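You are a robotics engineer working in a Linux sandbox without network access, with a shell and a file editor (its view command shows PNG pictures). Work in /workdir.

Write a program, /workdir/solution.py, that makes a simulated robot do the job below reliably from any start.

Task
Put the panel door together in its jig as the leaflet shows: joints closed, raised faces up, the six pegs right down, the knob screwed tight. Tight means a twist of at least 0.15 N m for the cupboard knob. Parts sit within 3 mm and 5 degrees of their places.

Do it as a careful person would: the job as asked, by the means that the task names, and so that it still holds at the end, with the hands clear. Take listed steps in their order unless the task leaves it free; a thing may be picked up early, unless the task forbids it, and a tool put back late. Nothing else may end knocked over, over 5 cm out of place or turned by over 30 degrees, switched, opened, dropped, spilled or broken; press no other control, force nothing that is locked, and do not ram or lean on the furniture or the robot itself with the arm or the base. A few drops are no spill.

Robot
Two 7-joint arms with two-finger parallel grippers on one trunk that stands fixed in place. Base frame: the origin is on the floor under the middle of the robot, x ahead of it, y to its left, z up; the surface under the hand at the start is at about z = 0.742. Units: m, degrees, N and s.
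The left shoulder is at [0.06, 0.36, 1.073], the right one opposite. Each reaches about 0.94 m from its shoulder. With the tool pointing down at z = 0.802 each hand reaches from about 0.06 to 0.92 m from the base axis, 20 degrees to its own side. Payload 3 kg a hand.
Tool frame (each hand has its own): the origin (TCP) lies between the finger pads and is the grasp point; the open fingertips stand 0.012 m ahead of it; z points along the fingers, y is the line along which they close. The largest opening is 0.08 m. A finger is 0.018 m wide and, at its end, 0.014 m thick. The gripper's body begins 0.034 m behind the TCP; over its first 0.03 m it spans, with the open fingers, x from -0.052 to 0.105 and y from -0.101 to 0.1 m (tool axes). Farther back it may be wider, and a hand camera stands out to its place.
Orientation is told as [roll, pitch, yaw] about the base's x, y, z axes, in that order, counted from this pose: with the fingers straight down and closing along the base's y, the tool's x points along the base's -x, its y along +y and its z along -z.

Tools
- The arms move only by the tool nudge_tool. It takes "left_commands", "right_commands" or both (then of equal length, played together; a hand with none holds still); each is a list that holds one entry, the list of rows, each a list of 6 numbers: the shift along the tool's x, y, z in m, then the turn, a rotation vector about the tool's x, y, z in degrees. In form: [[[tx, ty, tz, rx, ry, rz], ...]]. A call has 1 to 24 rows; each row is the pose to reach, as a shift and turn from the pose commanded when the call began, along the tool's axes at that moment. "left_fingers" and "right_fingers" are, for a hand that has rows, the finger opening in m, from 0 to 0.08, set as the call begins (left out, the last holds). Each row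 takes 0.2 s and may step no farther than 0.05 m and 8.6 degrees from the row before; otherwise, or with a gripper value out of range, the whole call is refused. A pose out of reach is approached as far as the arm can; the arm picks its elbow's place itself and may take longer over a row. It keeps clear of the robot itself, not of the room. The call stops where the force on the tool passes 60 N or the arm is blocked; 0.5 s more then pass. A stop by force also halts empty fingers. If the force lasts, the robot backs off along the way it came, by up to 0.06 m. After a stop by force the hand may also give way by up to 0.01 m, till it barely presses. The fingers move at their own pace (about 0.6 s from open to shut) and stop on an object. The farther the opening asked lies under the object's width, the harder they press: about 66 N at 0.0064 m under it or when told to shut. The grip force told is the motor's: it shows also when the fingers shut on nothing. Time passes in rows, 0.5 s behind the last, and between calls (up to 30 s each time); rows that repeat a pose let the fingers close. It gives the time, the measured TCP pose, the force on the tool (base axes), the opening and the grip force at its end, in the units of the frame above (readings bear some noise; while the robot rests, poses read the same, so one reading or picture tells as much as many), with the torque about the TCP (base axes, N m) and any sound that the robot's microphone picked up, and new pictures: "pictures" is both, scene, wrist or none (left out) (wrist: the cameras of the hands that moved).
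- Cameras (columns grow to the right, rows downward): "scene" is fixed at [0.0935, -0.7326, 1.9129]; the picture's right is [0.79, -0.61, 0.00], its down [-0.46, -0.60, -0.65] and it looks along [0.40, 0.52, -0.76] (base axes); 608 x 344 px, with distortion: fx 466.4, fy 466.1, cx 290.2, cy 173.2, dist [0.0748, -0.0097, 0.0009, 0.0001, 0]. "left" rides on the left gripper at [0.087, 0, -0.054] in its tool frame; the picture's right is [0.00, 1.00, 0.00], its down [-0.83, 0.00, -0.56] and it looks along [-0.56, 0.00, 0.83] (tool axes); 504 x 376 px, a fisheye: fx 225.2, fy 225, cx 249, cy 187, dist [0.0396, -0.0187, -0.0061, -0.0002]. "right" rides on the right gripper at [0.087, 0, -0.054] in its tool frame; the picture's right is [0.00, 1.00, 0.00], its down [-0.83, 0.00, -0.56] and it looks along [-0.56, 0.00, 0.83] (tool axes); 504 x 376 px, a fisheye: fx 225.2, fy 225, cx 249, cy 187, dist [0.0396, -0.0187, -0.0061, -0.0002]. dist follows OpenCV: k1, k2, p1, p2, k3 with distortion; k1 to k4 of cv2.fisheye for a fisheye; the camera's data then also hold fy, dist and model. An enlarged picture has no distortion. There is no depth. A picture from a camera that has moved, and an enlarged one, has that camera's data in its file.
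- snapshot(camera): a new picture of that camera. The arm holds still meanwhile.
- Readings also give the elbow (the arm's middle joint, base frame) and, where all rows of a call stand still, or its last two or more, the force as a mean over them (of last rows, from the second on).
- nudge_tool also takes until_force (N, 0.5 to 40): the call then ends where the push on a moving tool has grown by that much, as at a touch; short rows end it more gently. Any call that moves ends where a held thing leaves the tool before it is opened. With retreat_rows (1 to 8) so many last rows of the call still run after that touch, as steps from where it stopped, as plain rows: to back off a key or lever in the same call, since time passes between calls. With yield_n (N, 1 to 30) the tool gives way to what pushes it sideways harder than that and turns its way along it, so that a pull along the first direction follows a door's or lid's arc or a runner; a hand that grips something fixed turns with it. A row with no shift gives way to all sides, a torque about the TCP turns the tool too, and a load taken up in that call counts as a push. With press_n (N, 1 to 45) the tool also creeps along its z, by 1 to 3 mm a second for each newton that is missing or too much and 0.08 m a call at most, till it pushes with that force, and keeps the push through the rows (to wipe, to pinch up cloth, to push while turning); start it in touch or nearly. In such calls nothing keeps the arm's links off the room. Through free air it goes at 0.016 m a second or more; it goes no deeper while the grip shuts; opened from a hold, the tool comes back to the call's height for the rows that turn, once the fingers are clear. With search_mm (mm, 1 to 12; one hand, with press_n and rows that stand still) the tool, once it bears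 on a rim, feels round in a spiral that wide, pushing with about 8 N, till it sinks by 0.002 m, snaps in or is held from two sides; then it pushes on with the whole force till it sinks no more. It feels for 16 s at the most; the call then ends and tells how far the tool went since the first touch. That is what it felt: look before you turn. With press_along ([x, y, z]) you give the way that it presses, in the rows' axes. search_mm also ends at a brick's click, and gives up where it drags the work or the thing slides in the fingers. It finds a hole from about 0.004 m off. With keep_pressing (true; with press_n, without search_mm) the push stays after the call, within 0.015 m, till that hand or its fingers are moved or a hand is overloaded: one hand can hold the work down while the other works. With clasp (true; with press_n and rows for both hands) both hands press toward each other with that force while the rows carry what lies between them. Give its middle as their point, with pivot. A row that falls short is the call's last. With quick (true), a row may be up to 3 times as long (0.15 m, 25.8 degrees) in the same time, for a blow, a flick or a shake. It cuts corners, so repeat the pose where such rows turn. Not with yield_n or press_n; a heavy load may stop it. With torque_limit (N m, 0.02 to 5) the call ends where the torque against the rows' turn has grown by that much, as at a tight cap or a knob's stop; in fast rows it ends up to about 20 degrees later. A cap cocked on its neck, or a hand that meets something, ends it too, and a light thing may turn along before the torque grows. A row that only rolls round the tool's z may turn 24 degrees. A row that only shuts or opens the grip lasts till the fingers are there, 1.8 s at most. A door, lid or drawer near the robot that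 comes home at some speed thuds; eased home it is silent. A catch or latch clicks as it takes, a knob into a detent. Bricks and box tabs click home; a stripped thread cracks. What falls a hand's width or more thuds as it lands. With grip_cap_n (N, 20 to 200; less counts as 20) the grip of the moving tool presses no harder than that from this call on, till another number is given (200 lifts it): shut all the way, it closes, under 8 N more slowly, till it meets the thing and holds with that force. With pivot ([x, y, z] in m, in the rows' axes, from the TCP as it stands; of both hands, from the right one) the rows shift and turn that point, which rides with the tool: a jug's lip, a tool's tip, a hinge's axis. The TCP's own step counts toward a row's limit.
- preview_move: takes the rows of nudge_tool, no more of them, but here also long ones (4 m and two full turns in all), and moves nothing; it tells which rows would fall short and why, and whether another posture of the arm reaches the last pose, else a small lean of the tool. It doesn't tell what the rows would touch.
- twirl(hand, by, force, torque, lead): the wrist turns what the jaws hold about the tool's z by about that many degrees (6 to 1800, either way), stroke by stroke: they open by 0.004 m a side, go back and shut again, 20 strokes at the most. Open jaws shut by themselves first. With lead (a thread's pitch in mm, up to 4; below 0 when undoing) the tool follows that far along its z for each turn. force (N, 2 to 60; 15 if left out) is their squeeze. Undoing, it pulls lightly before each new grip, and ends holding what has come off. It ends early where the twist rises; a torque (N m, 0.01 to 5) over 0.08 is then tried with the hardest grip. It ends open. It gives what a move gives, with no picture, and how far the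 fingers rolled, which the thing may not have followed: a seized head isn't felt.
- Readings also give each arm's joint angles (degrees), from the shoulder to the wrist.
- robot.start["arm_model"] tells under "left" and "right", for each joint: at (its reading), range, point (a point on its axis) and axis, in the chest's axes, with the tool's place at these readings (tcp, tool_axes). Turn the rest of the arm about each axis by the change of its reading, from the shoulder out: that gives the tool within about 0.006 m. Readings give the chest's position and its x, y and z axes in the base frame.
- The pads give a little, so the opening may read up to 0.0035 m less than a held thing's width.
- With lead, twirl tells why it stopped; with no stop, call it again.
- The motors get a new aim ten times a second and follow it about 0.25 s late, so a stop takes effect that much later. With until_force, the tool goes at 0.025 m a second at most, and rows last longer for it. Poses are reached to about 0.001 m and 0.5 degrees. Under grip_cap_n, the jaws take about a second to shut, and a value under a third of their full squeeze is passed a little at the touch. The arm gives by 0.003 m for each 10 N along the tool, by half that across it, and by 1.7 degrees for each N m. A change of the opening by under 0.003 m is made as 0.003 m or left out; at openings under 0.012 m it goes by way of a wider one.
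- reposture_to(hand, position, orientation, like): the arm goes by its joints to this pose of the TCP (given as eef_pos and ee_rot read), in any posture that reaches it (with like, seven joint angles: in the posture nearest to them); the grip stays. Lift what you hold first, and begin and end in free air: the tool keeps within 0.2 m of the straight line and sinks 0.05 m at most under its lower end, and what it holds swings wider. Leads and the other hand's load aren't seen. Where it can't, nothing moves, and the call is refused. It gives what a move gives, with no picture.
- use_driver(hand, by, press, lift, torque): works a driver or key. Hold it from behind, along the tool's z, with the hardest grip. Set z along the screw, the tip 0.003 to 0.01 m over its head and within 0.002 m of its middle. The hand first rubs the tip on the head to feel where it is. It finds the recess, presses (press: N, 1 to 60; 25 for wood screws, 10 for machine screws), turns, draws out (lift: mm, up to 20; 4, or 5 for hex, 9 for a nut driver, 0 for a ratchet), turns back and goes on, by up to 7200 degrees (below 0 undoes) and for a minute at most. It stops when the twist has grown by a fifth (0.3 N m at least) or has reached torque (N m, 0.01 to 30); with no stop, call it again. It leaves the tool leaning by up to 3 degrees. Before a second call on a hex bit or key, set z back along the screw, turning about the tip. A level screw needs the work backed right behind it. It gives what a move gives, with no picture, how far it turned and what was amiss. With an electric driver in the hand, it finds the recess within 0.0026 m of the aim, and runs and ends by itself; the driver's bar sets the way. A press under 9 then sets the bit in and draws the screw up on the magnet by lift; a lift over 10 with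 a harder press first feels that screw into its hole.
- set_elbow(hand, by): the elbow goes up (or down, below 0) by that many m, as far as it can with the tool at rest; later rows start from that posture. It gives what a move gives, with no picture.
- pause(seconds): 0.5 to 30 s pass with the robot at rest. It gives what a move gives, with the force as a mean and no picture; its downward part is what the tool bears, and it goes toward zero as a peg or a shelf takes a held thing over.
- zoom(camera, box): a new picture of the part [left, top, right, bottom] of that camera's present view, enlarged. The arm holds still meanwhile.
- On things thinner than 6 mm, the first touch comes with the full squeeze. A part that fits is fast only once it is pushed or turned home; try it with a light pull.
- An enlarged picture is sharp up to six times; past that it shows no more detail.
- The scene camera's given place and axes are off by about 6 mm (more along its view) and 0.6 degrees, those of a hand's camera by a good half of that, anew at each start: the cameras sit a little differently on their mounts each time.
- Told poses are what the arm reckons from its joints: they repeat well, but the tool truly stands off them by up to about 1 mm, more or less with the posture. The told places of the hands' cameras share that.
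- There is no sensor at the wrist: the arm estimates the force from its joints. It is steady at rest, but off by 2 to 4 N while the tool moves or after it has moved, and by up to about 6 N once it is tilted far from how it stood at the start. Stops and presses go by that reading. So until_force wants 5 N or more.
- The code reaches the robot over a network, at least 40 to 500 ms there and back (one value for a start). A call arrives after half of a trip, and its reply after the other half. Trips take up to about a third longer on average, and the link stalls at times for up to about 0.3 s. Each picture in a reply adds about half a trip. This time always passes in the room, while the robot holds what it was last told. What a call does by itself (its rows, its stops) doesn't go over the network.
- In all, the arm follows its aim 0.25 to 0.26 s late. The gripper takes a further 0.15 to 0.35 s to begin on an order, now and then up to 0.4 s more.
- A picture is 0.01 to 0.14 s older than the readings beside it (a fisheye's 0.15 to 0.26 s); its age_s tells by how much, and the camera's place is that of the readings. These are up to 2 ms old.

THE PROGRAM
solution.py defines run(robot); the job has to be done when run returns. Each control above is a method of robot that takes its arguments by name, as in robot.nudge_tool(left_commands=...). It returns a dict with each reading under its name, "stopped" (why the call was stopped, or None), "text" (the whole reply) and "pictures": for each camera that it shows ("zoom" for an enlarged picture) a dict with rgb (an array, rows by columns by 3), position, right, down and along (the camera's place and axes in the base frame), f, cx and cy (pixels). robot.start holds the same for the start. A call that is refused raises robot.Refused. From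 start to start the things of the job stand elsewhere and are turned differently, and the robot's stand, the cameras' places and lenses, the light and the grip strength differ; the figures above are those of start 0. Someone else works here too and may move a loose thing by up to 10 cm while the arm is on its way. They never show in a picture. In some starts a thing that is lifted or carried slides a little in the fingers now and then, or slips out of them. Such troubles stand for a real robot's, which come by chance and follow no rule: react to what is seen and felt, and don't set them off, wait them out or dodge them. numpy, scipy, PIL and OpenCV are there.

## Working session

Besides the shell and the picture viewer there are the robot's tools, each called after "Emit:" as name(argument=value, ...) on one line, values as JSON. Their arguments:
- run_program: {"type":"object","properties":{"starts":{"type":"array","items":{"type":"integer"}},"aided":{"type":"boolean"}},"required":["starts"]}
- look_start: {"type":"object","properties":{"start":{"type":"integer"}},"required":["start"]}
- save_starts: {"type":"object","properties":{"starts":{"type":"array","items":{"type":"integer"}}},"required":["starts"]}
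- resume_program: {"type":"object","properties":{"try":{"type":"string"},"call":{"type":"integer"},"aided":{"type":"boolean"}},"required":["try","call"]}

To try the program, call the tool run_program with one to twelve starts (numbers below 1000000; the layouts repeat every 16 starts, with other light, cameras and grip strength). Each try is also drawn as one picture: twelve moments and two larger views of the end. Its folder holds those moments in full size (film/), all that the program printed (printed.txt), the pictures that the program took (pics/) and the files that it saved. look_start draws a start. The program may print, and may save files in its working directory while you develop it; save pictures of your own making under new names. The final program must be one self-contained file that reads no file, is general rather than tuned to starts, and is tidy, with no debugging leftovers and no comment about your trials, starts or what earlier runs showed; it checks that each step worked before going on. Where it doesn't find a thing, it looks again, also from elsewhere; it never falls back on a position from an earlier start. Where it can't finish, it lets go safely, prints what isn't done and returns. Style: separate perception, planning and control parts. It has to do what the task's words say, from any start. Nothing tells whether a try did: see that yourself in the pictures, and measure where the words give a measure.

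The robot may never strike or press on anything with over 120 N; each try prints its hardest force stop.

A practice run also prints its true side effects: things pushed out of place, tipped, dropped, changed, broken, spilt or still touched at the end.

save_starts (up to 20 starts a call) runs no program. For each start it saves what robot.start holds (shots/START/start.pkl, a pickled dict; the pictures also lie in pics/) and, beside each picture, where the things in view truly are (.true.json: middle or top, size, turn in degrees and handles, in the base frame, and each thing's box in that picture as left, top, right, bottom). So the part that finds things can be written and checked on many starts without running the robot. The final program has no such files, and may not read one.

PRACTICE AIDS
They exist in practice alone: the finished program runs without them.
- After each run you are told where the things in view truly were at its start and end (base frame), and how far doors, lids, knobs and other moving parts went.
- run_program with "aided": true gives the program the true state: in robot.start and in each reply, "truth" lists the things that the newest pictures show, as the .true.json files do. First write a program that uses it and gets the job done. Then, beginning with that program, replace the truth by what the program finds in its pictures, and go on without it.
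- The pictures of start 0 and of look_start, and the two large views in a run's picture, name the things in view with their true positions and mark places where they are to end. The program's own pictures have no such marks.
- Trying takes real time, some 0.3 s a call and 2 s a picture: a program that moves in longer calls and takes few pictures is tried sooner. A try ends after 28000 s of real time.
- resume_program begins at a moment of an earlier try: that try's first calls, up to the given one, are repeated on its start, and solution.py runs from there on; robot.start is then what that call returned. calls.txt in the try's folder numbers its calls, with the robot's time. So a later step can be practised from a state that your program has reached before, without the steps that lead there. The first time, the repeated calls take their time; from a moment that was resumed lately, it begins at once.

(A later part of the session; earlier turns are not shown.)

```bash
cd /workdir && cat src/g_job.py
```

```text
# ======================================================================================
# The job
# ======================================================================================

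ROUGH_BOARD_LEVEL = 0.754
PEG_STARTED = 8 * MM
TIGHT = 0.24
MOST_ACTIONS = 30
MOST_SETBACKS = 8


class Scout:
    """Moves the cameras about to find the jig and the parts."""

    def __init__(self, hands):
        self.hands = hands

    def take_stock(self):
        hands = self.hands
        bench = hands.bench = Bench(self.seek_jig())
        orbits = [view for arm in list(hands.arms) for view in self.calibrate(arm)]
        views = self.survey()
        if bench.refit_jig(views) < LIKELY:
            raise Setback("the hinge stile cannot be made out")
        bench.loose = find_flat_parts(views, bench.jig, [s for s in bench.missing() if s not in TURNED], bench.scene())
        for arm in hands.arms:
            bench.refine_camera(arm.camera, views + orbits)
        bench.refit_jig(views)
        bench.find_leaflet(views)
        bench.loose = []
        bench.find_missing(views)
        return bench

    def seek_jig(self):
        for x, y in itertools.product((0.75, 0.6, 0.85), (0.1, 0.3, -0.1, -0.3)):
            point = np.array([x, y, ROUGH_BOARD_LEVEL])
            jig = find_jig(self.hands.look_at(point, 0.36, 0.25, 20, self.hands.nearest_first(point)), ROUGH_BOARD_LEVEL)
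            if jig:
                return jig
        raise Unfinished("the jig with the hinge stile is nowhere to be seen")

    def orbit(self, arm, thing):
        return list(plan_orbit(arm.reach, arm.lens, self.hands.room, thing.middle))

    def calibrate(self, arm):
        """Calibrates the arm's camera on a part that lies flat on the board, and gives the views."""
        jig = self.hands.bench.jig
        for y in (280, 100, 380, 200, 0):
            views = self.hands.look_at(jig.at(-150, y * arm.reach.sign)[:3, 3], 0.3, 0.2, arms=[arm])
            parts = [part for part in find_plain_parts(views, jig.level, RAILS + PANELS + MUNTINS)
                     if jig.board.distance(part.cloud).max() < 40 * MM and len(self.orbit(arm, part)) == len(ORBIT)]
            if parts:
                target = max(parts, key=lambda part: part.score + part.shape.radius - 0.5 * arm.short_of(part.pose))
                views = [self.hands.go(arm.reach, pose).look(target.middle, 0.1) for pose in self.orbit(arm, target)]
                if calibrate(arm.camera, target, [enlarged for _, enlarged in views]) > SURE:
                    return sum(views, [])
                arm.camera.correction = np.zeros(6)
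        raise Setback(f"the {arm.side} camera cannot be calibrated")

    def survey(self, shift=0):
        """Views of the whole board and its surroundings."""
        views = []
        for arm in list(self.hands.arms):
            stations = [(-215, 80), (-215, 260), (-215, 440), (-15, 440), (-15, 260), (-15, 80)]
            for x, y in stations:
                point = self.hands.bench.jig.at(x + shift, (y + shift) * arm.reach.sign)[:3, 3]
                views += self.hands.look_at(point, 0.27, 0.15, arms=[arm])
        return views

    def look_round(self, point):
        jig, views = self.hands.bench.jig, []
        point = np.array([*point[:2], jig.level])
        for x, y in ((-60, 70), (50, 50), (50, -50), (-60, -70)):
            station = point + (x * jig.inward + y * jig.leftward) * MM
            views += self.hands.look_at(station, 0.24, 0.14, arms=self.hands.nearest_first(point))
        return views

    def find_again(self, points):
        """Looks for the missing parts round these points, and then all over the board."""
        bench = self.hands.bench
        searches = [(self.look_round, point) for point in points] + [(self.survey, shift) for shift in (30, -30)]
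        for search, where in searches:
            if bench.missing():
                views = search(where)
                bench.check(views)
                bench.find_missing(views)

    def find_groove(self, rail):
        for side in (90, -90, 60, -60, 120, -120):
            if not rail.sides_known:
                views = self.hands.look_at(rail.middle, 0.2, 0.09, 45, yaws=[heading(rail.pose[:3, 0]) + side])
                if views:
                    self.confirm(rail, views)
                    self.hands.bench.find_groove(rail, views)
        if not rail.sides_known:
            raise Setback("the groove of an end rail cannot be made out")

    def confirm(self, thing, views):
        """Makes sure that the thing and all else in the views lie where they are thought to."""
        bench = self.hands.bench
        gone = bench.check(views, thing)
        if not bench.refit(thing, views):
            bench.loose.remove(thing)
            gone.append(thing)
        if gone:
            self.find_again([lost.middle for lost in gone])
            raise Setback(f"the {gone[-1].shape.name} was not where it had been")


class Handler:
    """Takes, carries, sets down and pushes single things."""

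    def __init__(self, hands, scout):
        self.hands, self.scout, self.bench = hands, scout, hands.bench

    def arrange(self, thing, goal, grasps=None):
        """Plans the thing's transfer to the goal, shifting it or its neighbours first if need be."""
        for _ in range(4):
            task = self.bench, self.hands.reaches, thing
            transfer = plan_transfer(*task, [goal], grasps)
            if transfer:
                return transfer
            relay = not hemmed_in(*task) and plan_relay(*task, goal, grasps)
            if relay:
                self.move(relay)
            else:
                self.make_room(thing)
        raise Setback(f"the {thing.shape.name} cannot be brought to its place", thing)

    def make_room(self, thing):
        task = self.bench, self.hands.reaches, thing
        if transfer := plan_clearing(*task):
            self.move(transfer)
        elif shove := plan_shove(*task):
            self.push(shove)
        else:
            raise Setback(f"the {thing.shape.name} cannot be got at", thing)

    def park(self, thing):
        transfer = plan_parking(self.bench, self.hands.reaches, thing)
        if transfer:
            self.move(transfer)
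        else:
            self.make_room(thing)

    def move(self, transfer):
        thing = transfer.thing
        self.grip(transfer)
        self.set_down(transfer)
        if thing.tilt > 1 and thing.shape not in TURNED:
            self.bench.loose.remove(thing)
            self.scout.find_again([thing.middle])

    def straddle(self, transfer):
        """Looks at the thing once more and lowers the open fingers round it; gives the tool's pose."""
        thing = transfer.thing
        arm = self.hands.go(transfer.reach, shifted(thing.pose @ transfer.grasp.pose, UP * HOVER), transfer.opening)
        self.scout.confirm(thing, arm.look(thing.middle, thing.shape.radius + 15 * MM))
        tool = thing.pose @ transfer.grasp.pose
        arm.glide(backed_off(tool, 25 * MM if thing.shape in TURNED else 40 * MM))
        to_the_floor = 3 * MM if thing.shape is PEG and thing.toppled else 0.0
        if arm.feel(shifted(tool, -UP * to_the_floor)) and arm.above(tool) > 3 * MM:
            self.bench.failed_holds.append(tool)
            raise Setback(f"the fingers met something beside the {thing.shape.name}", thing)
        return tool

    def grip(self, transfer):
        thing, tool, arm = transfer.thing, self.straddle(transfer), self.hands.arm
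        arm.set_fingers(0.0)
        if not -4.5 * MM < arm.opening - transfer.grasp.width < 2.5 * MM:
            self.bench.failed_holds.append(tool)
            arm.set_fingers(transfer.opening)
            raise Setback(f"the fingers did not close on the {thing.shape.name}", thing)
        self.bench.loose.remove(thing)
        arm.load, arm.hold = Thing(thing.shape, inverse(transfer.grasp.pose)), Hold(tool, arm.opening, transfer.opening)

    def bring(self, transfer, height):
        """Carries the load to this height over its goal; gives the tool's pose at the goal."""
        tool = transfer.goal @ transfer.grasp.pose
        self.hands.arm.step(UP * 25 * MM)
        self.hands.go(transfer.reach, shifted(tool, UP * height))
        return tool

    def look_at_load(self):
        """Measures how a peg or knob hangs in the fingers; gives the views."""
        arm = self.hands.arm
        views = arm.look(arm.held.middle - UP * 10 * MM, arm.load.shape.radius + 25 * MM)
        arm.load.pose = inverse(arm.pose) @ refit_in_hand(arm.held, arm.pose, views, self.bench.scene()).pose
        return views

    def set_down(self, transfer):
        tool, arm = self.bring(transfer, 27 * MM), self.hands.arm
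        if transfer.thing.shape in TURNED and transfer.goal[2, 2] > 0.9:
            self.look_at_load()
            tool = transfer.goal @ inverse(arm.load.pose)
            arm.glide(shifted(tool, UP * 20 * MM))
        if arm.feel(shifted(tool, -UP * MM)) and arm.above(tool) > 9 * MM and transfer.thing.shape is PEG:
            arm.search_down(8, 4)
        if arm.above(tool) > 9 * MM:
            raise Setback(f"the {transfer.thing.shape.name} met something as it was set down")
        self.let_go(transfer.thing, transfer.goal)

    def release(self):
        arm = self.hands.arm
        clearance, arm.load = 30 * MM if arm.hold.width < 10 * MM else 50 * MM, None
        arm.set_fingers(arm.hold.opening)
        arm.glide(backed_off(arm.aim, clearance))

    def let_go(self, thing, pose):
        thing.pose = pose
        self.bench.loose.append(thing)
        self.release()

    def put_back(self):
        """Returns what the hand holds to where it was taken from, where it has to be looked for anew."""
        arm = self.hands.arm
        self.hands.travel(arm, shifted(arm.hold.tool, UP * 35 * MM))
        if arm.feel(arm.hold.tool) and arm.above(arm.hold.tool) > 9 * MM and arm.load.shape is PEG:
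            arm.search_down(8, 6)
        self.release()

    def push(self, push, overrun=0.0):
        """Pushes no harder than the loose board bears, in a few goes if the thing is stiff."""
        behind, end = (shifted(push.start, push.direction * distance) for distance in (-RUN_UP, push.length + overrun))
        arm = self.hands.go(push.reach, shifted(behind, UP * 45 * MM), push.opening)
        arm.glide(shifted(behind, UP * 25 * MM))
        if arm.feel(behind) and arm.above(behind) > 3 * MM:
            raise Setback(f"the fingers met something behind the {push.thing.shape.name}", push.thing)
        for force in (7, 8, 9):
            if not arm.feel(end, force) or arm.short_of(end) < overrun + MM:
                break
        travelled = (arm.pose - push.start)[:3, 3] @ push.direction
        push.thing.pose = shifted(push.thing.pose, push.direction * np.clip(travelled, 0, push.length))
        arm.step(-push.direction * 6 * MM)
        arm.step(UP * 50 * MM)

    def recover(self, setback):
        """Frees the hand, takes it out of the way, and looks for what is in doubt."""
        arm = self.hands.arm
        spots = [arm.pose[:3, 3]]
        if setback.doubtful in self.bench.loose:
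            self.bench.loose.remove(setback.doubtful)
            spots = [setback.doubtful.middle]
        self.hands.withdraw()
        if arm.load:
            self.put_back()
            spots.append(arm.hold.tool[:3, 3])
        self.scout.find_again(spots)


class Fitter:
    """Puts the door together, one place at a time, going by what is known of the bench."""

    def __init__(self, handler):
        self.handler = handler
        self.hands, self.scout, self.bench = handler.hands, handler.scout, handler.bench
        self.pushes = Counter()

    @property
    def jig(self):
        return self.bench.jig

    def advance(self):
        """Does the next thing that brings one of the open places nearer to being filled."""
        places = self.bench.open_places()
        pairs = [(place, thing) for place in places for thing in self.bench.loose if thing.shape is place.shape]
        if not pairs:
            raise Setback(f"no {places[0].shape.name} is in sight")
        place, thing = min(pairs, key=lambda pair: self.effort(*pair))
        if in_the_way := things_in_the_way(self.bench, place, thing):
            self.handler.park(in_the_way[0])
        elif place.shape is PEG:
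            (self.press_peg if self.started(thing, place) else self.start_peg)(thing, place)
        elif place.shape is KNOB:
            (self.tighten_knob if self.started(thing, place) else self.start_knob)(thing, place)
        elif thing.toppled:
            self.handler.park(thing)
        elif not thing.sides_known:
            self.scout.find_groove(thing)
        else:
            (self.push_home if self.lined_up(thing, place) else self.line_up)(thing, place)

    def effort(self, place, thing):
        distance = np.linalg.norm(thing.middle - self.jig.at(place.start or place.x, place.y)[:3, 3])
        if thing.shape is PEG:
            return distance + thing.toppled + 2 * PLACES.index(place)
        return distance + len(things_in_the_way(self.bench, place, thing))

    def record(self, thing, place):
        self.bench.loose.remove(thing)
        self.bench.fitted[place] = thing

    # ---------------------------------------------------------------- the flat parts

    def lane(self, place):
        """The y at which a flat part has to be slid in, going by the parts that take it."""
        if place.shape in RAILS:
            return place.y
        rails = [rail for rail in RAIL_PLACES if place.shape is KNOB_STILE or abs(rail.y - place.y) < 90]
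        return place.y + np.mean([self.rail_end(self.bench.fitted[rail]) - rail.y for rail in rails])

    def rail_end(self, rail):
        ends = self.jig.local(apply(rail.pose, np.array([[-70, 0, 0], [70, 0, 0]]) * MM))
        return ends[ends[:, 0].argmin(), 1]

    def offset(self, thing, place):
        """How many millimetres a flat part is from its place along and across its lane, and how it is turned."""
        x, y, _ = self.jig.local(thing.pose[:3, 3])
        yaw = heading(thing.pose[:3, 0]) - heading(self.jig.inward) - place.yaw
        return x - place.x, y - self.lane(place), wrapped(2 * yaw) / 2 if thing.shape.reversible else wrapped(yaw)

    def lined_up(self, thing, place):
        along, across, yaw = self.offset(thing, place)
        flat = thing.tilt < 1 and thing.pose[2, 3] < self.jig.level + 2 * MM
        slack = min(1 + 0.4 * self.bench.line_ups[place], 2.6)
        return flat and along > place.start - place.x - 6 and max(abs(across), abs(yaw)) < slack

    def inspect(self, thing, place):
        views = self.hands.look_at(self.jig.at(-85, 0.7 * place.y)[:3, 3], 0.25, 0.16)
        self.bench.follow_board(views)
        for rail in RAIL_PLACES:
            if rail in self.bench.fitted:
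                self.bench.refit(self.bench.fitted[rail], views)
        self.scout.confirm(thing, views)

    def line_up(self, thing, place):
        """Sets the part down at the start of its lane; one that is stuck in the lane is drawn back first."""
        transfer = self.handler.arrange(thing, self.jig.at(place.start, self.lane(place), yaw=place.yaw))
        self.handler.grip(transfer)
        along, across, _ = self.offset(thing, place)
        entered = place.x + along - place.start
        if self.bench.line_ups[place] and abs(across) < 6 and entered > 3:
            self.hands.arm.feel(shifted(self.hands.arm.aim, -self.jig.inward * entered * MM), 2 * TOUCH)
        self.handler.set_down(transfer)
        self.bench.line_ups[place] += 1
        self.inspect(thing, place)

    def push_home(self, thing, place):
        length = max(-self.offset(thing, place)[0], 0) * MM
        push = plan_push(self.bench, self.hands.reaches, thing, self.jig.inward, length, pusher_opening(thing.shape))
        if push is None:
            raise Setback(f"there is no room to push the {thing.shape.name}", thing)
        floating = thing.shape in PANELS + MUNTINS
        self.handler.push(push, min(0.5 + self.pushes[place], 2.5) * MM if floating else 2.5 * MM)
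        self.pushes[place] += 1
        self.inspect(thing, place)
        along, across, yaw = self.offset(thing, place)
        widest_gap = -along + abs(yaw) * DEG * thing.shape.size[1] / MM / 2
        if widest_gap > 1.6 or max(along, abs(across)) > 8 or abs(yaw) > 2.9:
            raise Setback(f"the {thing.shape.name} did not go home")
        self.record(thing, place)

    # ---------------------------------------------------------------- the pegs and the knob

    def stile_of(self, place):
        return self.bench.hinge if place.x > 0 else self.bench.fitted[STILE_PLACE]

    def seat(self, place):
        """The place of a peg or knob, as it lies on its stile."""
        origin = HINGE_POSE[0, 3] / MM if place.x > 0 else STILE_PLACE.x
        return self.stile_of(place).pose @ frame(np.array([place.x - origin, place.y, place.z]) * MM)

    def started(self, thing, place):
        return thing.tilt < 15 and np.linalg.norm((thing.pose - self.seat(place))[:2, 3]) < 5 * MM

    def offer(self, thing, place, started, height, grasps=None):
        """Takes the thing and looks at it over its seat; gives its pose in that seat."""
        transfer = self.handler.arrange(thing, shifted(self.seat(place), UP * started), grasps)
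        self.handler.grip(transfer)
        self.handler.bring(transfer, height - started)
        self.bench.refit(self.stile_of(place), self.handler.look_at_load(), self.hands.arm.held)
        return frame(self.seat(place)[:3, 3], transfer.goal[:3, :3])

    def start_peg(self, peg, place):
        """The camera tells the direction of the peg's tip; a touch beside the hole also tells its distance."""
        seated, arm = self.offer(peg, place, PEG_STARTED, 36 * MM), self.hands.arm
        for _ in range(3):
            tool = seated @ inverse(arm.load.pose)
            arm.glide(shifted(tool, UP * 29 * MM))
            arm.feel(shifted(tool, UP * PEG_STARTED))
            touched = arm.above(tool)
            if touched > 13 * MM:
                arm.search_down(10, 4)
            if arm.above(tool) < max(13 * MM, touched - 8 * MM):
                return self.handler.let_go(peg, shifted(self.seat(place), UP * PEG_STARTED))
            sight = arm.load.pose[:3, 3] - arm.lens
            lower = np.clip(touched - HINGE_STILE.height, -6 * MM, 6 * MM)
            arm.load.pose = shifted(arm.load.pose, -sight * lower / (arm.pose[2, :3] @ sight))
            arm.step(UP * 9 * MM)
        raise Setback("a peg did not find its hole")

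    def press_peg(self, peg, place):
        """Presses the peg right down with the fingertips, which also tells how high it stands."""
        plan = plan_press(self.bench, self.hands.reaches, peg, self.seat(place), self.hands.arm.pose)
        if plan is None:
            raise Setback("there is no room to press a peg")
        reach, down = plan
        arm = self.hands.go(reach, shifted(down, UP * 25 * MM))
        arm.set_fingers(0.0)
        if not arm.feel(shifted(down, -UP * 7 * MM)):
            raise Setback("a peg is not in its hole", peg)
        for force in (20, 42):
            if arm.above(down) > 0.7 * MM:
                arm.press_down(force)
        proud = arm.above(down)
        peg.pose = shifted(self.seat(place), UP * max(proud, 0))
        arm.step(UP * 25 * MM)
        if proud > 2.2 * MM:
            self.handler.park(peg)
            raise Setback("a peg does not go right down")
        self.record(peg, place)

    def start_knob(self, knob, place):
        seated, arm = self.offer(knob, place, THREAD_LENGTH, 31 * MM, list(upright_grasps(KNOB, [0]))), self.hands.arm
        tool = seated @ inverse(arm.load.pose)
        arm.glide(shifted(tool, UP * 18 * MM))
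        arm.feel(tool)
        touched = arm.above(tool)
        arm.search_down(8, 4)
        if arm.above(tool) > max(THREAD_LENGTH + 2 * MM, touched - 1.7 * MM):
            raise Setback("the knob did not find its screw")
        arm.load = None
        arm.screw(720, THREAD_PITCH, TIGHT)
        self.handler.let_go(knob, shifted(self.seat(place), UP * (THREAD_LENGTH - 2 * THREAD_PITCH)))
        self.knob_height(knob, place)

    def knob_height(self, knob, place):
        views = self.hands.look_at(knob.middle, 0.2, 0.1, 50)
        self.bench.refit(self.stile_of(place), views)
        height = self.bench.refit_height(knob, self.seat(place), views)
        if height is None:
            raise Setback("the knob is not on its screw", knob)
        return height

    def tighten_knob(self, knob, place):
        hold = plan_transfer(self.bench, self.hands.reaches, knob, [knob.pose], list(upright_grasps(KNOB, [0])))
        if hold is None:
            raise Setback("there is no room to turn the knob")
        tool, arm = self.handler.straddle(hold), self.hands.arm
        arm.feel(shifted(tool, UP * (self.seat(place) - knob.pose)[2, 3]))
        stop = arm.screw(1800, THREAD_PITCH, TIGHT)
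        arm.set_fingers(hold.opening)
        arm.step(UP * 40 * MM)
        if self.knob_height(knob, place) < 2 * MM and stop:
            self.record(knob, place)


def persist(action, done, recover):
    """Repeats the action till it is done, recovering from setbacks."""
    setbacks, pending = [], None
    for _ in range(MOST_ACTIONS):
        try:
            if pending:
                recover(pending)
                pending = None
            action()
        except Setback as setback:
            pending = setback
            setbacks.append(setback)
        if done():
            return
        if len(setbacks) == MOST_SETBACKS:
            break
    raise Unfinished(setbacks[-1] if setbacks else "no headway is being made")


def assemble(hands):
    scout = Scout(hands)
    persist(scout.take_stock, lambda: hands.bench and hands.bench.loose, lambda setback: hands.withdraw())
    handler = Handler(hands, scout)
    fitter = Fitter(handler)
    try:
        for count in range(len(PLACES)):
            persist(fitter.advance, lambda: len(hands.bench.fitted) > count, handler.recover)
    finally:
        if hands.arm.load:
            hands.withdraw()
            handler.put_back()


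def run(robot):
    hands = Hands(robot)
    try:
        assemble(hands)
        print("The door is together.")
    except (Unfinished, Setback) as reason:
        left = Counter(place.shape.name for place in PLACES if not hands.bench or place not in hands.bench.fitted)
        print(f"Stopped because {reason}. Not fitted: " + ", ".join(f"{count} x {name}" for name, count in left.items()))
    try:
        hands.withdraw()
        hands.rest(hands.arm)
    except Setback as reason:
        print(f"The hands may not be clear: {reason}.")
```

```bash
cd /workdir && cat src/f_control.py
```

```text
# ======================================================================================
# Control
# ======================================================================================

TOUCH = 9.0

Hold = namedtuple("Hold", "tool width opening")


class Setback(Exception):
    """A step did not go as planned; it is worth looking again and having another go."""

    def __init__(self, message, doubtful=None):
        super().__init__(message)
        self.doubtful = doubtful


class Unfinished(Exception):
    """The job cannot be carried on."""


class Arm:
    """One arm with its gripper and its camera."""

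    def __init__(self, robot, side):
        self.robot, self.side = robot, side
        self.reading = robot.start
        self.reach = Reach(side, robot.start)
        self.camera = Camera()
        self.lens = apply(inverse(self.pose), robot.start["pictures"][side]["position"])
        self.aim = self.pose
        self.load = None
        self.hold = None
        self.cramped = False

    def read(self, name):
        return np.array(self.reading[f"{self.side}_{name}"])

    @property
    def pose(self):
        return frame(self.read("eef_pos"), Rotation.from_euler("xyz", self.read("ee_rot") * DEG).as_matrix() @ POINTING_DOWN)

    @property
    def opening(self):
        return float(self.read("gripper_width"))

    @property
    def joints(self):
        return self.read("joint angles")

    @property
    def held(self):
        return Thing(self.load.shape, self.pose @ self.load.pose)

    def above(self, goal):
        return (self.pose - goal)[2, 3]

    def short_of(self, goal):
        return np.linalg.norm((goal - self.pose)[:3, 3])

    def askew_to(self, goal):
        return np.linalg.norm(turn_vector(self.pose[:3, :3].T @ goal[:3, :3])) / DEG

    def ask(self, control, **options):
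        try:
            return control(**options)
        except self.robot.Refused as refusal:
            raise Setback(f"the {self.side} arm refused: {refusal}") from refusal

    def nudge(self, poses, opening=None, **options):
        """One call through these poses; tells whether it was stopped."""
        steps = [inverse(self.aim) @ pose for pose in poses]
        options[f"{self.side}_commands"] = [[np.r_[step[:3, 3], turn_vector(step[:3, :3]) / DEG].tolist() for step in steps]]
        if opening is not None:
            options[f"{self.side}_fingers"] = float(np.clip(opening, 0, WIDEST_OPENING))
        self.reading = self.ask(self.robot.nudge_tool, **options)
        stopped = bool(self.reading["stopped"])
        self.reckon_aim(None if stopped or "press_n" in options else poses[-1])
        if self.load and (self.opening < self.hold.width - 3 * MM or "left the tool" in self.reading["text"]):
            name, self.load = self.load.shape.name, None
            raise Setback(f"the {name} slipped out of the fingers")
        return stopped

    def use(self, control, **options):
        """Calls one of the robot's other controls for this hand."""
        self.reading = self.ask(control, hand=self.side, **options)
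        self.reckon_aim(None)

    def reckon_aim(self, asked):
        """Rows count from the pose last commanded, round which the readings scatter."""
        if asked is None or self.short_of(asked) > 5 * MM or self.askew_to(asked) > 1.5:
            self.aim = self.pose
        else:
            shift = 0.25 * (self.pose - asked)[:3, 3]
            twist = 0.25 * turn_vector(self.pose[:3, :3] @ asked[:3, :3].T)
            self.aim = shifted(turned_about(asked, asked[:3, 3], twist), shift)

    def follow(self, poses, opening=None):
        """Moves through free air."""
        for first in range(0, len(poses), 23):
            rows = poses[max(first - 1, 0):first + 23]
            if self.nudge(rows, opening) or self.short_of(rows[-1]) > 9 * MM or self.askew_to(rows[-1]) > 4:
                self.cramped = not self.reading["stopped"]
                raise Setback(f"the {self.side} arm did not get where it should: {self.reading['stopped'] or 'out of reach'}")

    def glide(self, goal, opening=None):
        self.follow(self.reach.between(self.aim, goal), opening)

    def feel(self, goal, force=TOUCH):
        """Creeps toward the goal; tells whether it met that force on the way."""
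        return self.nudge(self.reach.between(self.aim, goal), until_force=force)

    def step(self, offset):
        self.nudge(self.reach.between(self.aim, shifted(self.aim, offset)))

    def set_fingers(self, opening):
        self.nudge([self.aim] * 2, opening)

    def raise_elbow(self):
        """Rows let the elbow wander to one side, till the shoulder's joints are at their ends."""
        if abs(np.sin(self.joints[1:3] * DEG).prod()) > 0.24:
            self.use(self.robot.set_elbow, by=0.3)

    def unwind(self):
        """Takes the plain posture for the present pose, which has to be well up in free air."""
        sign, bearing = self.reach.sign, self.reach.bearing(self.pose[:3, 3])
        like = [-sign * bearing, 0, 0, 130, 0, 50, sign * wrapped(self.read("ee_rot")[2] - bearing)]
        self.use(self.robot.reposture_to, position=self.read("eef_pos").tolist(),
                 orientation=self.read("ee_rot").tolist(), like=[float(angle) for angle in like])

    def screw(self, degrees, pitch, torque):
        """Turns what is between the fingers clockwise; tells whether the twist rose to that torque."""
        self.use(self.robot.twirl, by=degrees, lead=pitch / MM, torque=torque)
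        return "torque asked" in (self.reading["stopped"] or "")

    def press_down(self, force):
        self.nudge([self.aim] * 6, press_n=force, press_along=(-self.aim[2, :3]).tolist())

    def search_down(self, force, width):
        """Presses down and feels round for a hole."""
        self.nudge([self.aim] * 2, press_n=force, search_mm=width, press_along=(-self.aim[2, :3]).tolist())

    def look(self, point, radius):
        """The whole picture of the hand's camera, and an enlarged one of the ball round the point."""
        wide = View(self.robot.snapshot(camera=self.side)["pictures"][self.side], self.camera, self.pose, self.opening)
        half = np.clip(wide.focal[0] * np.arctan(radius / np.linalg.norm(point - wide.eye)), 35, 150)
        centre = np.clip(wide.project(point), half + 1, wide.size - half - 1)
        picture = self.robot.zoom(camera=self.side, box=[int(edge) for edge in (*centre - half, *centre + half)])
        return [wide, View(picture["pictures"]["zoom"], self.camera, self.pose, self.opening)]


class Hands:
    """Both arms, one at work while the other waits at its side."""

    def __init__(self, robot):
        self.arms = [Arm(robot, side) for side in ("left", "right")]
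        self.bench = None

    @property
    def arm(self):
        """The arm that moved last."""
        return self.arms[0]

    @property
    def reaches(self):
        return [arm.reach for arm in self.arms]

    @property
    def room(self):
        return self.bench and Room(self.bench)

    def travel(self, arm, goal, opening=None):
        route = plan_route(arm.reach, arm.aim, goal, self.room, max(arm.opening, opening or 0.0), arm.load)
        arm.follow(route + [goal], opening)
        arm.raise_elbow()

    def withdraw(self):
        """Lifts the working hand off the work, and brings its arm into a good posture."""
        arm = self.arm
        arm.raise_elbow()
        arm.step(UP * 40 * MM)
        if arm.cramped and not arm.load:
            arm.cramped = False
            arm.step(UP * 0.1 + 0.1 * square_to(arm.reach.shoulder - arm.pose[:3, 3], UP))
            self.rest(arm)
            arm.unwind()

    def rest(self, arm):
        aside = frame(arm.reach.shoulder + [0.36, 0.26 * arm.reach.sign, -0.02], pointing_down(10 * arm.reach.sign))
        if arm.short_of(aside) > 0.03:
            self.travel(arm, aside)
            if abs(arm.joints[2]) > 50 or abs(arm.joints[4]) > 60:
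                arm.unwind()

    def go(self, reach, goal, opening=None):
        """Brings the arm of this reach to the goal, and gives that arm."""
        self.arms.sort(key=lambda arm: arm.reach is not reach)
        self.rest(self.arms[1])
        self.travel(self.arm, goal, opening)
        return self.arm

    def look_at(self, point, distance, radius, slant=8, arms=None, yaws=None):
        """Views of the point by the first of the arms that can get one; none if neither can."""
        for arm in arms or self.arms:
            headings = yaws or [arm.reach.bearing(point) * share for share in (0.4, 1)]
            pose = plan_look(arm.reach, arm.lens, self.room, point, distance, slant, headings)
            if pose is not None:
                return self.go(arm.reach, pose, WIDEST_OPENING).look(point, radius)
        return []

    def nearest_first(self, point):
        return sorted(self.arms, key=lambda arm: np.linalg.norm(point - arm.reach.shoulder))
```

```bash
cd /workdir && cat src/d_bench.py; sed -n '/^class Jig/,$p' src/a_model.py
```

```text
# ======================================================================================
# Perception: keeping track of the work
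# ======================================================================================

HALF_TURN = frame(rotation=yawed(180))


def find_jig(views, level):
    """The jig, from the stile that lies in it with its slot toward the robot; None if unseen."""
    stiles = [stile for stile in find_plain_parts(views, level, [HINGE_STILE]) if stile.pose[0, 0] > 0.5]
    for stile in sorted(stiles, key=lambda stile: -stile.middle[0]):
        rival = best_fit(KNOB_STILE, [stile.pose], views, [], LEVEL)
        if stile.score > rival.score:
            return Jig(stile.pose @ inverse(HINGE_POSE))
    return None


def calibrate(camera, target, views):
    """Finds how the camera sits from views all round a flat-lying part; tells how well that went."""
    results = []
    for offset in ((0, 0), (3, 3), (-3, 3), (3, -3), (-3, -3)):
        thing = Thing(target.shape, target.pose)
        camera.correction = np.array([*offset, 0, 0, 0, 0]) * MM
        fit([thing], views, [], 0.3 * LEVEL, (10 * MM, 8 * MM, 6 * MM), camera)
        fit([thing], views, [], LEVEL, (4 * MM, 3 * MM, 2 * MM, MM, MM), camera)
        scores = [support(thing, [view], []) or 0.0 for view in views]
        results.append(((np.mean(scores) + min(scores)) / 2, camera.correction))
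    score, camera.correction = max(results, key=lambda result: result[0])
    return score


def groove_evidence(rail, views, scene):
    """Above 0 if the views show the rail's one groove where its pose has it, below 0 if opposite."""
    evidence = 0.0
    for view, side in itertools.product(views, (-1, 1)):
        face = apply(rail.pose, np.array([[(x, 18 * side, z) for x in range(-50, 51, 5)]
                                          for z in (17, 16, 15, 12, 11, 10)]) * MM)
        facing = unit(view.eye - face[-1]) @ rail.pose[:3, 1] * side
        pixels = view.project(face)
        seen = (facing > 0.5) & (np.linalg.norm(pixels[0] - pixels[-1], axis=1) > 5)
        seen &= view.shows(face[-1], [other for other in scene if other is not rail]) & view.contains(pixels[0])
        if seen.sum() > 8:
            brightness = view.colours(pixels[:, seen]).mean((1, 2))
            evidence -= side * np.clip((0.93 - brightness[3:].mean() / brightness[:3].mean()) / 0.07, -1, 1)
    return evidence


class Bench:
    """What is known of the work: the jig, the loose parts and the parts that are in their places."""

    def __init__(self, jig):
        self.jig = jig
        self.hinge = Thing(HINGE_STILE, jig.pose @ HINGE_POSE)
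        self.leaflet = Thing(LEAFLET_BOUNDS, jig.pose @ LEAFLET_POSE)
        self.loose = []
        self.fitted = {}
        self.failed_holds = []
        self.searched = []
        self.line_ups = Counter()

    def scene(self, *without):
        things = [*self.jig.fixtures, self.leaflet, self.hinge, *self.fitted.values(), *self.loose]
        return [thing for thing in things if thing not in without]

    def open_places(self):
        """The places still to be filled in the leaflet's first unfinished step."""
        steps = ([place for place in step if place not in self.fitted] for step in LEAFLET_STEPS)
        return next(filter(None, steps), [])

    def missing(self):
        needed = Counter(place.shape for place in PLACES if place not in self.fitted)
        return list((needed - Counter(thing.shape for thing in self.loose)).elements())

    def refit_jig(self, views):
        fit([self.hinge], best_views(views, self.hinge.middle, 12), [], LEVEL, np.array([10, 8, 5, 3, 2, 1]) * MM)
        self.jig = Jig(self.hinge.pose @ inverse(HINGE_POSE))
        return support(self.hinge, views, []) or 0.0

    def find_leaflet(self, views):
        poses = [self.jig.at(0, y) @ LEAFLET_POSE for y in sorted(range(-96, 97, 12), key=abs)]
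        leaflet = best_fit(LEAFLET, poses, [view for view in views if view.fisheye], [], FLAT)
        if leaflet.score > 0.4:
            self.leaflet = leaflet

    def refine_camera(self, camera, views):
        """Improves the camera's calibration with all parts that lie flat."""
        things = [Thing(thing.shape, thing.pose) for thing in [self.hinge, *self.loose]
                  if thing.shape not in TURNED and thing.tilt < 0.1]
        fit(things, [view for view in views if view.camera is camera], things, LEVEL, np.array([4, 3, 2, 1, 1]) * MM, camera)

    def refit(self, thing, views, *held):
        """Measures a thing again where it is thought to be; tells whether it is there."""
        trial = Thing(thing.shape, thing.pose)
        scene = self.scene(thing) + list(held)
        fit([trial], views, scene, FLAT, (5 * MM, 3 * MM, 2 * MM, MM))
        thing.score = support(trial, views, scene) or 0.0
        if thing.score > LIKELY:
            thing.pose = trial.pose
        return thing.score > LIKELY

    def refit_height(self, thing, seat, views):
        """Measures how high a peg or knob stands over its seat; None if it is not there."""
        starts = [shifted(seat, UP * height * MM) for height in (0, 4, 8)]
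        seen = best_fit(thing.shape, starts, views, self.scene(thing), FREE * [0.01, 0.01, 1, 0, 0, 0])
        if seen.score < LIKELY:
            return None
        thing.pose = seen.pose
        return (seen.pose - seat)[2, 3]

    def follow_board(self, views):
        """The board may slide under a push, and takes all that lies on it along."""
        if self.refit(self.hinge, views):
            jig = Jig(self.hinge.pose @ inverse(HINGE_POSE))
            for thing in [*self.loose, *self.fitted.values()]:
                thing.pose = jig.pose @ inverse(self.jig.pose) @ thing.pose
            self.jig = jig

    def in_plain_view(self, thing, view):
        steep = unit(view.eye - thing.middle)[2] > 0.62
        upper = thing.cloud[thing.cloud[:, 2] > thing.middle[2]]
        return steep and view.shows(upper, self.scene(thing)).mean() > 0.7

    def check(self, views, *without):
        """Forgets the loose things that the views should show and don't, and gives them.

        A thing that was missed once, and then found at the same spot, is only hard to see.
        """
        gone = []
        for thing in self.loose:
            if thing not in without and all(np.linalg.norm(thing.middle - spot) > 5 * MM for spot in self.searched):
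                showing = [view for view in views if self.in_plain_view(thing, view)]
                score = support(thing, showing, self.scene())
                if score is not None and score < 0.3 and not self.refit(thing, showing) and thing.score < 0.3:
                    gone.append(thing)
        self.loose = [thing for thing in self.loose if thing not in gone]
        self.searched += [thing.middle for thing in gone]
        return gone

    def find_in_lanes(self, views):
        """Looks for missing parts where they were being slid in, since the door partly hides them there."""
        for place in self.open_places():
            if self.line_ups[place] and place.shape in self.missing():
                poses = [self.jig.at(x, place.y, yaw=place.yaw) for x in range(place.x, place.start, -9)]
                thing = best_fit(place.shape, poses, views, self.scene(), FLAT)
                if thing.score > SURE and not overlaps(thing, self.loose):
                    thing.sides_known = True
                    self.loose.append(thing)

    def find_missing(self, views):
        self.find_in_lanes(views)
        self.loose += find_flat_parts(views, self.jig, [s for s in self.missing() if s not in TURNED], self.scene())
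        for perched in (False, True):
            self.loose += find_turned_parts(views, self.jig, [s for s in self.missing() if s in TURNED], self.scene(), perched)
        for thing in self.loose:
            self.find_groove(thing, views)

    def find_groove(self, rail, views):
        if not rail.sides_known and rail.tilt < 45:
            evidence = groove_evidence(rail, views, self.scene())
            rail.sides_known = abs(evidence) > 0.7
            if evidence < 0:
                rail.pose = rail.pose @ HALF_TURN


def refit_in_hand(thing, tool, views, scene):
    """The held thing as it is seen, having slid or swung between the pads no more than the views demand."""
    axes = np.kron(np.eye(2), tool[:3, :3])
    slid, swung = (best_fit(thing.shape, [thing.pose], views, scene, axes * np.r_[np.array(slide) * MM, np.array(spin) * DEG])
                   for slide, spin in (((0.2, 0.2, 0.3), (0, 0, 0)), ((2, 0.2, 2), (0, 5, 0))))
    seen = swung if swung.score > slid.score + 0.15 else slid
    return seen if seen.score > SURE else thing


class Jig:
    """The board and all that is fixed on and around it. Its own coordinates are millimetres."""

    def __init__(self, pose):
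        self.pose = pose
        self.level = pose[2, 3]
        self.inward, self.leftward = pose[:3, 0], pose[:3, 1]
        self.board, self.table, self.holder = Thing(BOARD, pose), Thing(TABLE, pose), Thing(HOLDER, pose)
        self.fixtures = [Thing(FENCE, pose), self.holder]

    def at(self, x, y, z=0.0, yaw=0.0):
        return self.pose @ frame(np.array([x, y, z]) * MM, yawed(yaw))

    def local(self, points):
        return apply(inverse(self.pose), points) / MM

    def ground(self, point):
        """The height at which a peg stands here: in the holder, on the board or on the table."""
        x, y, _ = self.local(point) * MM
        for shape, height in ((HOLDER, HOLDER_HOLES[0][2] * MM), (BOARD, 0.0)):
            if (np.abs([x, y] - shape.middle[:2]) < shape.size[:2] / 2).all():
                return self.level + height
        return self.level + TABLE.height

    def open_ground(self, points):
        """Whether a loose thing can lie at these points: on the table and not under the leaflet."""
        x, y, _ = np.moveaxis(self.local(points), -1, 0)
        return (x > -300) & (np.abs(y) < 580) & (x < np.where(np.abs(y) < 160, 70, 220))


# Where a part belongs in the jig and, for a flat one, the x from which it is slid home.
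Place = namedtuple("Place", "shape x y z yaw start", defaults=(0, 0, None))

RAIL_PLACES = [Place(END_RAIL, -58, RAIL_Y[0], start=-90), Place(LOCK_RAIL, -58, RAIL_Y[1], start=-90),
               Place(END_RAIL, -58, RAIL_Y[2], yaw=180, start=-90)]
STILE_PLACE = Place(KNOB_STILE, -134, 0, start=-166)
KNOB_PLACE = Place(KNOB, STILE_PLACE.x + STUD[0], STUD[1], z=20)
LEAFLET_STEPS = [
    RAIL_PLACES,
    [Place(SHORT_PANEL, -22, 77, start=-175), Place(LONG_PANEL, -22, -57, start=-175)],
    [Place(SHORT_MUNTIN, -58, 77, start=-162), Place(LONG_MUNTIN, -58, -57, start=-162)],
    [Place(SHORT_PANEL, -94, 77, start=-175), Place(LONG_PANEL, -94, -57, start=-175)],
    [STILE_PLACE],
    [Place(PEG, x, y) for x in (HOLE_DEPTH, -RAIL_LENGTH - HOLE_DEPTH) for y in RAIL_Y[::-1]],
    [KNOB_PLACE],
]
PLACES = sum(LEAFLET_STEPS, [])


# ======================================================================================
# The hand, in its tool frame
# ======================================================================================

POINTING_DOWN = np.diag([-1.0, 1.0, -1.0])
FINGERTIP = 12 * MM
FINGER_HALF_WIDTH = 9 * MM
WIDEST_OPENING = 80 * MM
PALM = Shape("palm", [(-24, 24, -103, 103, -130, -37)])
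HAND_BODY = Shape("hand", [(-24, 24, -103, 103, -130, -40), (-53, -24, -19, 19, -95, -46),
                           (24, 108, -18, 18, -110, -36), (-60, 60, -60, 60, -270, -130)])


def fingers_shape(opening):
    half = opening / MM / 2
    right = [(-9, 9, half, half + 14.5, -8, 12), (-10, 10, half + 6, half + 21, -18, -8),
             (-11, 11, half + 6, half + 28, -42, -18)]
    return Shape("fingers", right + [(x0, x1, -y1, -y0, z0, z1) for x0, x1, y0, y1, z0, z1 in right])
```

```bash
cd /workdir && awk -F'[][ ]' '$2>=494 && $2<=560' runs/017_start50/log.txt | cut -c1-210 | head -120
```

```text
[494 740s] DONE peg@[-132.   130.2    0.5] yaw 0.0 tilt 0 s0.94
[494 740s] START_KNOB knob@[-125.5 -198.4    0. ] yaw -0.0 tilt 0 s0.79 ->(-136,-45)
[494 740s]    plan ('left', [0.0, 0.0, 21.0], 'lean', 0, 'open', 42, 'goal', [-135.9, -44.8, 26.7])
[497 743s]    refit knob@[-124.6 -198.     0. ] yaw -0.0 tilt 0 s0.88 moved [0.8 0.4 0. ] [ 0.  0. -0.]
[499 746s]    feel False left [-0.1  0.2 -0.1] F [ 0.4 -1.6  1.3]
[504 751s]    in hand knob [ 0.4 -0.   0.6] [0. 0. 0.] 0.87 width 26.4
[506 754s]    feel True left [ 0.2  0.1 -6.3] F [ 0.7 -1.   0.6]
[507 764s]     nudge_tool left  {'press_n': 8, 'search_mm': 4} F [-2.6 -8.7  8.9] the left tool went since the first touch: [-0.0082, 0.0047, 0.0]
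[507 764s]    went [-8.   4.3 -0.1] [-0.   0.1 -0.7]
[508 807s]     twirl left None {'hand': 'left', 'by': 720, 'lead': 1.0, 'torque': 0.24} F [ 0.1 -0.9  0.4] fingers rolled: 720.0 | strokes: 5
[508 807s]    joints [26.0, 34.0, -9.0, 114.0, 10.0, 32.0, 17.0] -> [-13.0, 39.0, 30.0, 113.0, -33.0, 36.0, -135.0] [-1.9  2.9 -1.8] [   1.1   -0.2 -179.7]
[514 816s]    refit knob stile@[-139.9    7.3    0. ] yaw -1.6 tilt 0 s0.67 moved [-5.6  7.6  0. ] [ 0.   0.  -1.7]
[514 816s]    knob height 4.3
[514 816s] TIGHTEN_KNOB knob@[-142.9  -37.2   24.3] yaw -1.6 tilt 0 s0.88 ->(-136,-45)
[517 819s]    refit knob@[-142.9  -36.8   24.3] yaw -1.6 tilt 0 s0.78 moved [-0.   0.4  0. ] [0. 0. 0.]
[519 822s]    feel False left [-0.4  0.3 -0.7] F [-0.4 -1.1  1. ]
[520 822s]    feel False left [-0.1 -0.5  0.1] F [-0.2 -2.1  1.3]
[521 890s]     twirl left None {'hand': 'left', 'by': 1800, 'lead': 1.0, 'torque': 0.24} F [ 0.8 -0.6  0.3] fingers rolled: 1150.0 | strokes: 7
[521 890s]    joints [12.0, 35.0, 5.0, 114.0, -5.0, 32.0, 26.0] -> [-26.0, 47.0, 44.0, 111.0, -50.0, 43.0, -197.0] [-0.9  0.2 -3.5] [ -0.2  -0.3 109.4]
[524 895s]     nudge_tool left  {'left_fingers': 0.08} F [ 1.  -1.   1.1] left hand out of reach, approached as far as the arm can: row 8 (row 8: joint 7 at its end (1 is at the shoulder); short by 0.003 m and 
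[524 895s] SETBACK the left arm did not get where it should: out of reach
[525 896s]    joints [-53.0, 86.0, 91.0, 115.0, -89.0, 87.0, -209.0] -> [-53.0, 83.0, 90.0, 115.0, -87.0, 84.0, -209.0] [0.  0.  0.1] [0. 0. 0.]
[528 899s]     nudge_tool left  {} F [-0.8 -1.3 -0.7] left hand out of reach, approached as far as the arm can: row 1 (row 1: joint 2, 7 at its end (1 is at the shoulder); short by 0.008 m and 2.0 degrees)
[528 899s] SETBACK the left arm did not get where it should: out of reach
[529 900s]    joints [-63.0, 99.0, 116.0, 130.0, -83.0, 113.0, -209.0] -> [-63.0, 99.0, 116.0, 130.0, -83.0, 114.0, -209.0] [ 0.  -0.4  0.2] [0.3 0.1 0.1]
[532 904s]     nudge_tool left  {} F [ 0.8 -0.2  1. ] left hand out of reach, approached as far as the arm can: row 2 (row 2: joint 2, 7 at its end (1 is at the shoulder); short by 0.034 m and 7.0 degrees)
[532 904s] SETBACK the left arm did not get where it should: out of reach
[533 905s]    joints [-63.0, 99.0, 139.0, 131.0, -64.0, 130.0, -209.0] -> [-63.0, 99.0, 139.0, 131.0, -64.0, 130.0, -209.0] [-0.2 -0.1  0. ] [0. 0. 0.]
[536 909s]     nudge_tool left  {} F [-1.5 -0.8  0.7] left hand out of reach, approached as far as the arm can: row 3 (row 3: joint 2, 7 at its end (1 is at the shoulder); short by 0.034 m and 6.0 degrees)
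[536 909s] SETBACK the left arm did not get where it should: out of reach
[537 910s]    joints [-54.0, 99.0, 160.0, 122.0, -48.0, 150.0, -209.0] -> [-54.0, 99.0, 160.0, 122.0, -48.0, 150.0, -209.0] [-0.3  0.1  0.1] [ 0.1 -0.   0.1]
[539 912s]     nudge_tool left  {} F [-0.6 -0.4  1. ] left hand out of reach, approached as far as the arm can: row 3 (row 3: joint 3, 7 at its end (1 is at the shoulder); short by 0.013 m and 0.0 degrees)
[540 913s]     nudge_tool left  {} F [-0.8 -0.5  1.5] left hand out of reach, approached as far as the arm can: row 1 (row 1: joint 3, 7 at its end (1 is at the shoulder); short by 0.028 m and 4.0 degrees)
[540 913s] SETBACK the left arm did not get where it should: out of reach
[541 914s]    joints [-60.0, 81.0, 164.0, 109.0, -35.0, 148.0, -209.0] -> [-60.0, 81.0, 164.0, 109.0, -35.0, 148.0, -209.0] [ 0.2 -0.2  0.1] [ 0.1 -0.  -0. ]
[542 915s]     nudge_tool left  {} F [ 0.9 -2.2  0.1] left hand out of reach, approached as far as the arm can: row 2 (row 2: joint 3, 7 at its end (1 is at the shoulder); short by 0.021 m and 1.0 degrees)
[543 915s]     nudge_tool left  {} F [ 1.4 -1.5  0.7] left hand out of reach, approached as far as the arm can: row 1 (row 1: joint 3, 7 at its end (1 is at the shoulder); short by 0.024 m and 1.0 degrees)
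[544 916s]     nudge_tool left  {} F [0.5 0.1 0.2] left hand out of reach, approached as far as the arm can: row 1 (row 1: joint 3, 7 at its end (1 is at the shoulder); short by 0.02 m and 3.0 degrees)
[544 916s] SETBACK the left arm did not get where it should: out of reach
[545 917s]    joints [-59.0, 79.0, 164.0, 105.0, -33.0, 150.0, -209.0] -> [-59.0, 79.0, 164.0, 105.0, -33.0, 150.0, -209.0] [ 0.5  0.8 -0.8] [ 0.  -0.   0.1]
[546 918s]     nudge_tool left  {} F [ 0.6 -1.4 -0.1] left hand out of reach, approached as far as the arm can: row 2 (row 2: joint 3, 7 at its end (1 is at the shoulder); short by 0.021 m and 1.0 degrees)
[547 919s]     nudge_tool left  {} F [-0.2 -1.3  0. ] left hand out of reach, approached as far as the arm can: row 1 (row 1: joint 3, 7 at its end (1 is at the shoulder); short by 0.023 m and 0.0 degrees)
[548 920s]     nudge_tool left  {} F [-0.5 -0.6  0. ] left hand out of reach, approached as far as the arm can: row 1 (row 1: joint 3, 7 at its end (1 is at the shoulder); short by 0.025 m and 3.0 degrees)
[548 920s] SETBACK the left arm did not get where it should: out of reach
[549 920s]    joints [-58.0, 76.0, 164.0, 101.0, -31.0, 152.0, -209.0] -> [-58.0, 76.0, 164.0, 101.0, -31.0, 152.0, -209.0] [-0.1  0.1  0.1] [-0.1  0.   0.1]
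[550 921s]     nudge_tool left  {} F [-1.1 -1.3 -0.2] left hand out of reach, approached as far as the arm can: row 2 (row 2: joint 3, 7 at its end (1 is at the shoulder); short by 0.011 m and 1.0 degrees)
[551 922s]     nudge_tool left  {} F [-1.1 -1.4 -0.3] left hand out of reach, approached as far as the arm can: row 1 (row 1: joint 3, 7 at its end (1 is at the shoulder); short by 0.013 m and 1.0 degrees)
[552 923s]     nudge_tool left  {} F [ 0.3 -1.1  0. ] left hand out of reach, approached as far as the arm can: row 1 (row 1: joint 3, 7 at its end (1 is at the shoulder); short by 0.02 m and 3.0 degrees)
[552 923s] SETBACK the left arm did not get where it should: out of reach
[553 924s]    joints [-57.0, 71.0, 164.0, 93.0, -28.0, 155.0, -208.0] -> [-57.0, 71.0, 164.0, 93.0, -28.0, 155.0, -208.0] [ 0.3  1.  -0.5] [0. 0. 0.]
[555 926s]     nudge_tool left  {} F [ 0.  -1.3  0.1] left hand out of reach, approached as far as the arm can: row 1 (row 1: joint 3, 7 at its end (1 is at the shoulder); short by 0.036 m and 1.0 degrees)
[556 927s]     nudge_tool left  {} F [-0.1 -2.   0.4] left hand out of reach, approached as far as the arm can: row 1 (row 1: joint 3, 7 at its end (1 is at the shoulder); short by 0.013 m and 2.0 degrees)
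[556 927s] SETBACK the left arm did not get where it should: out of reach
```

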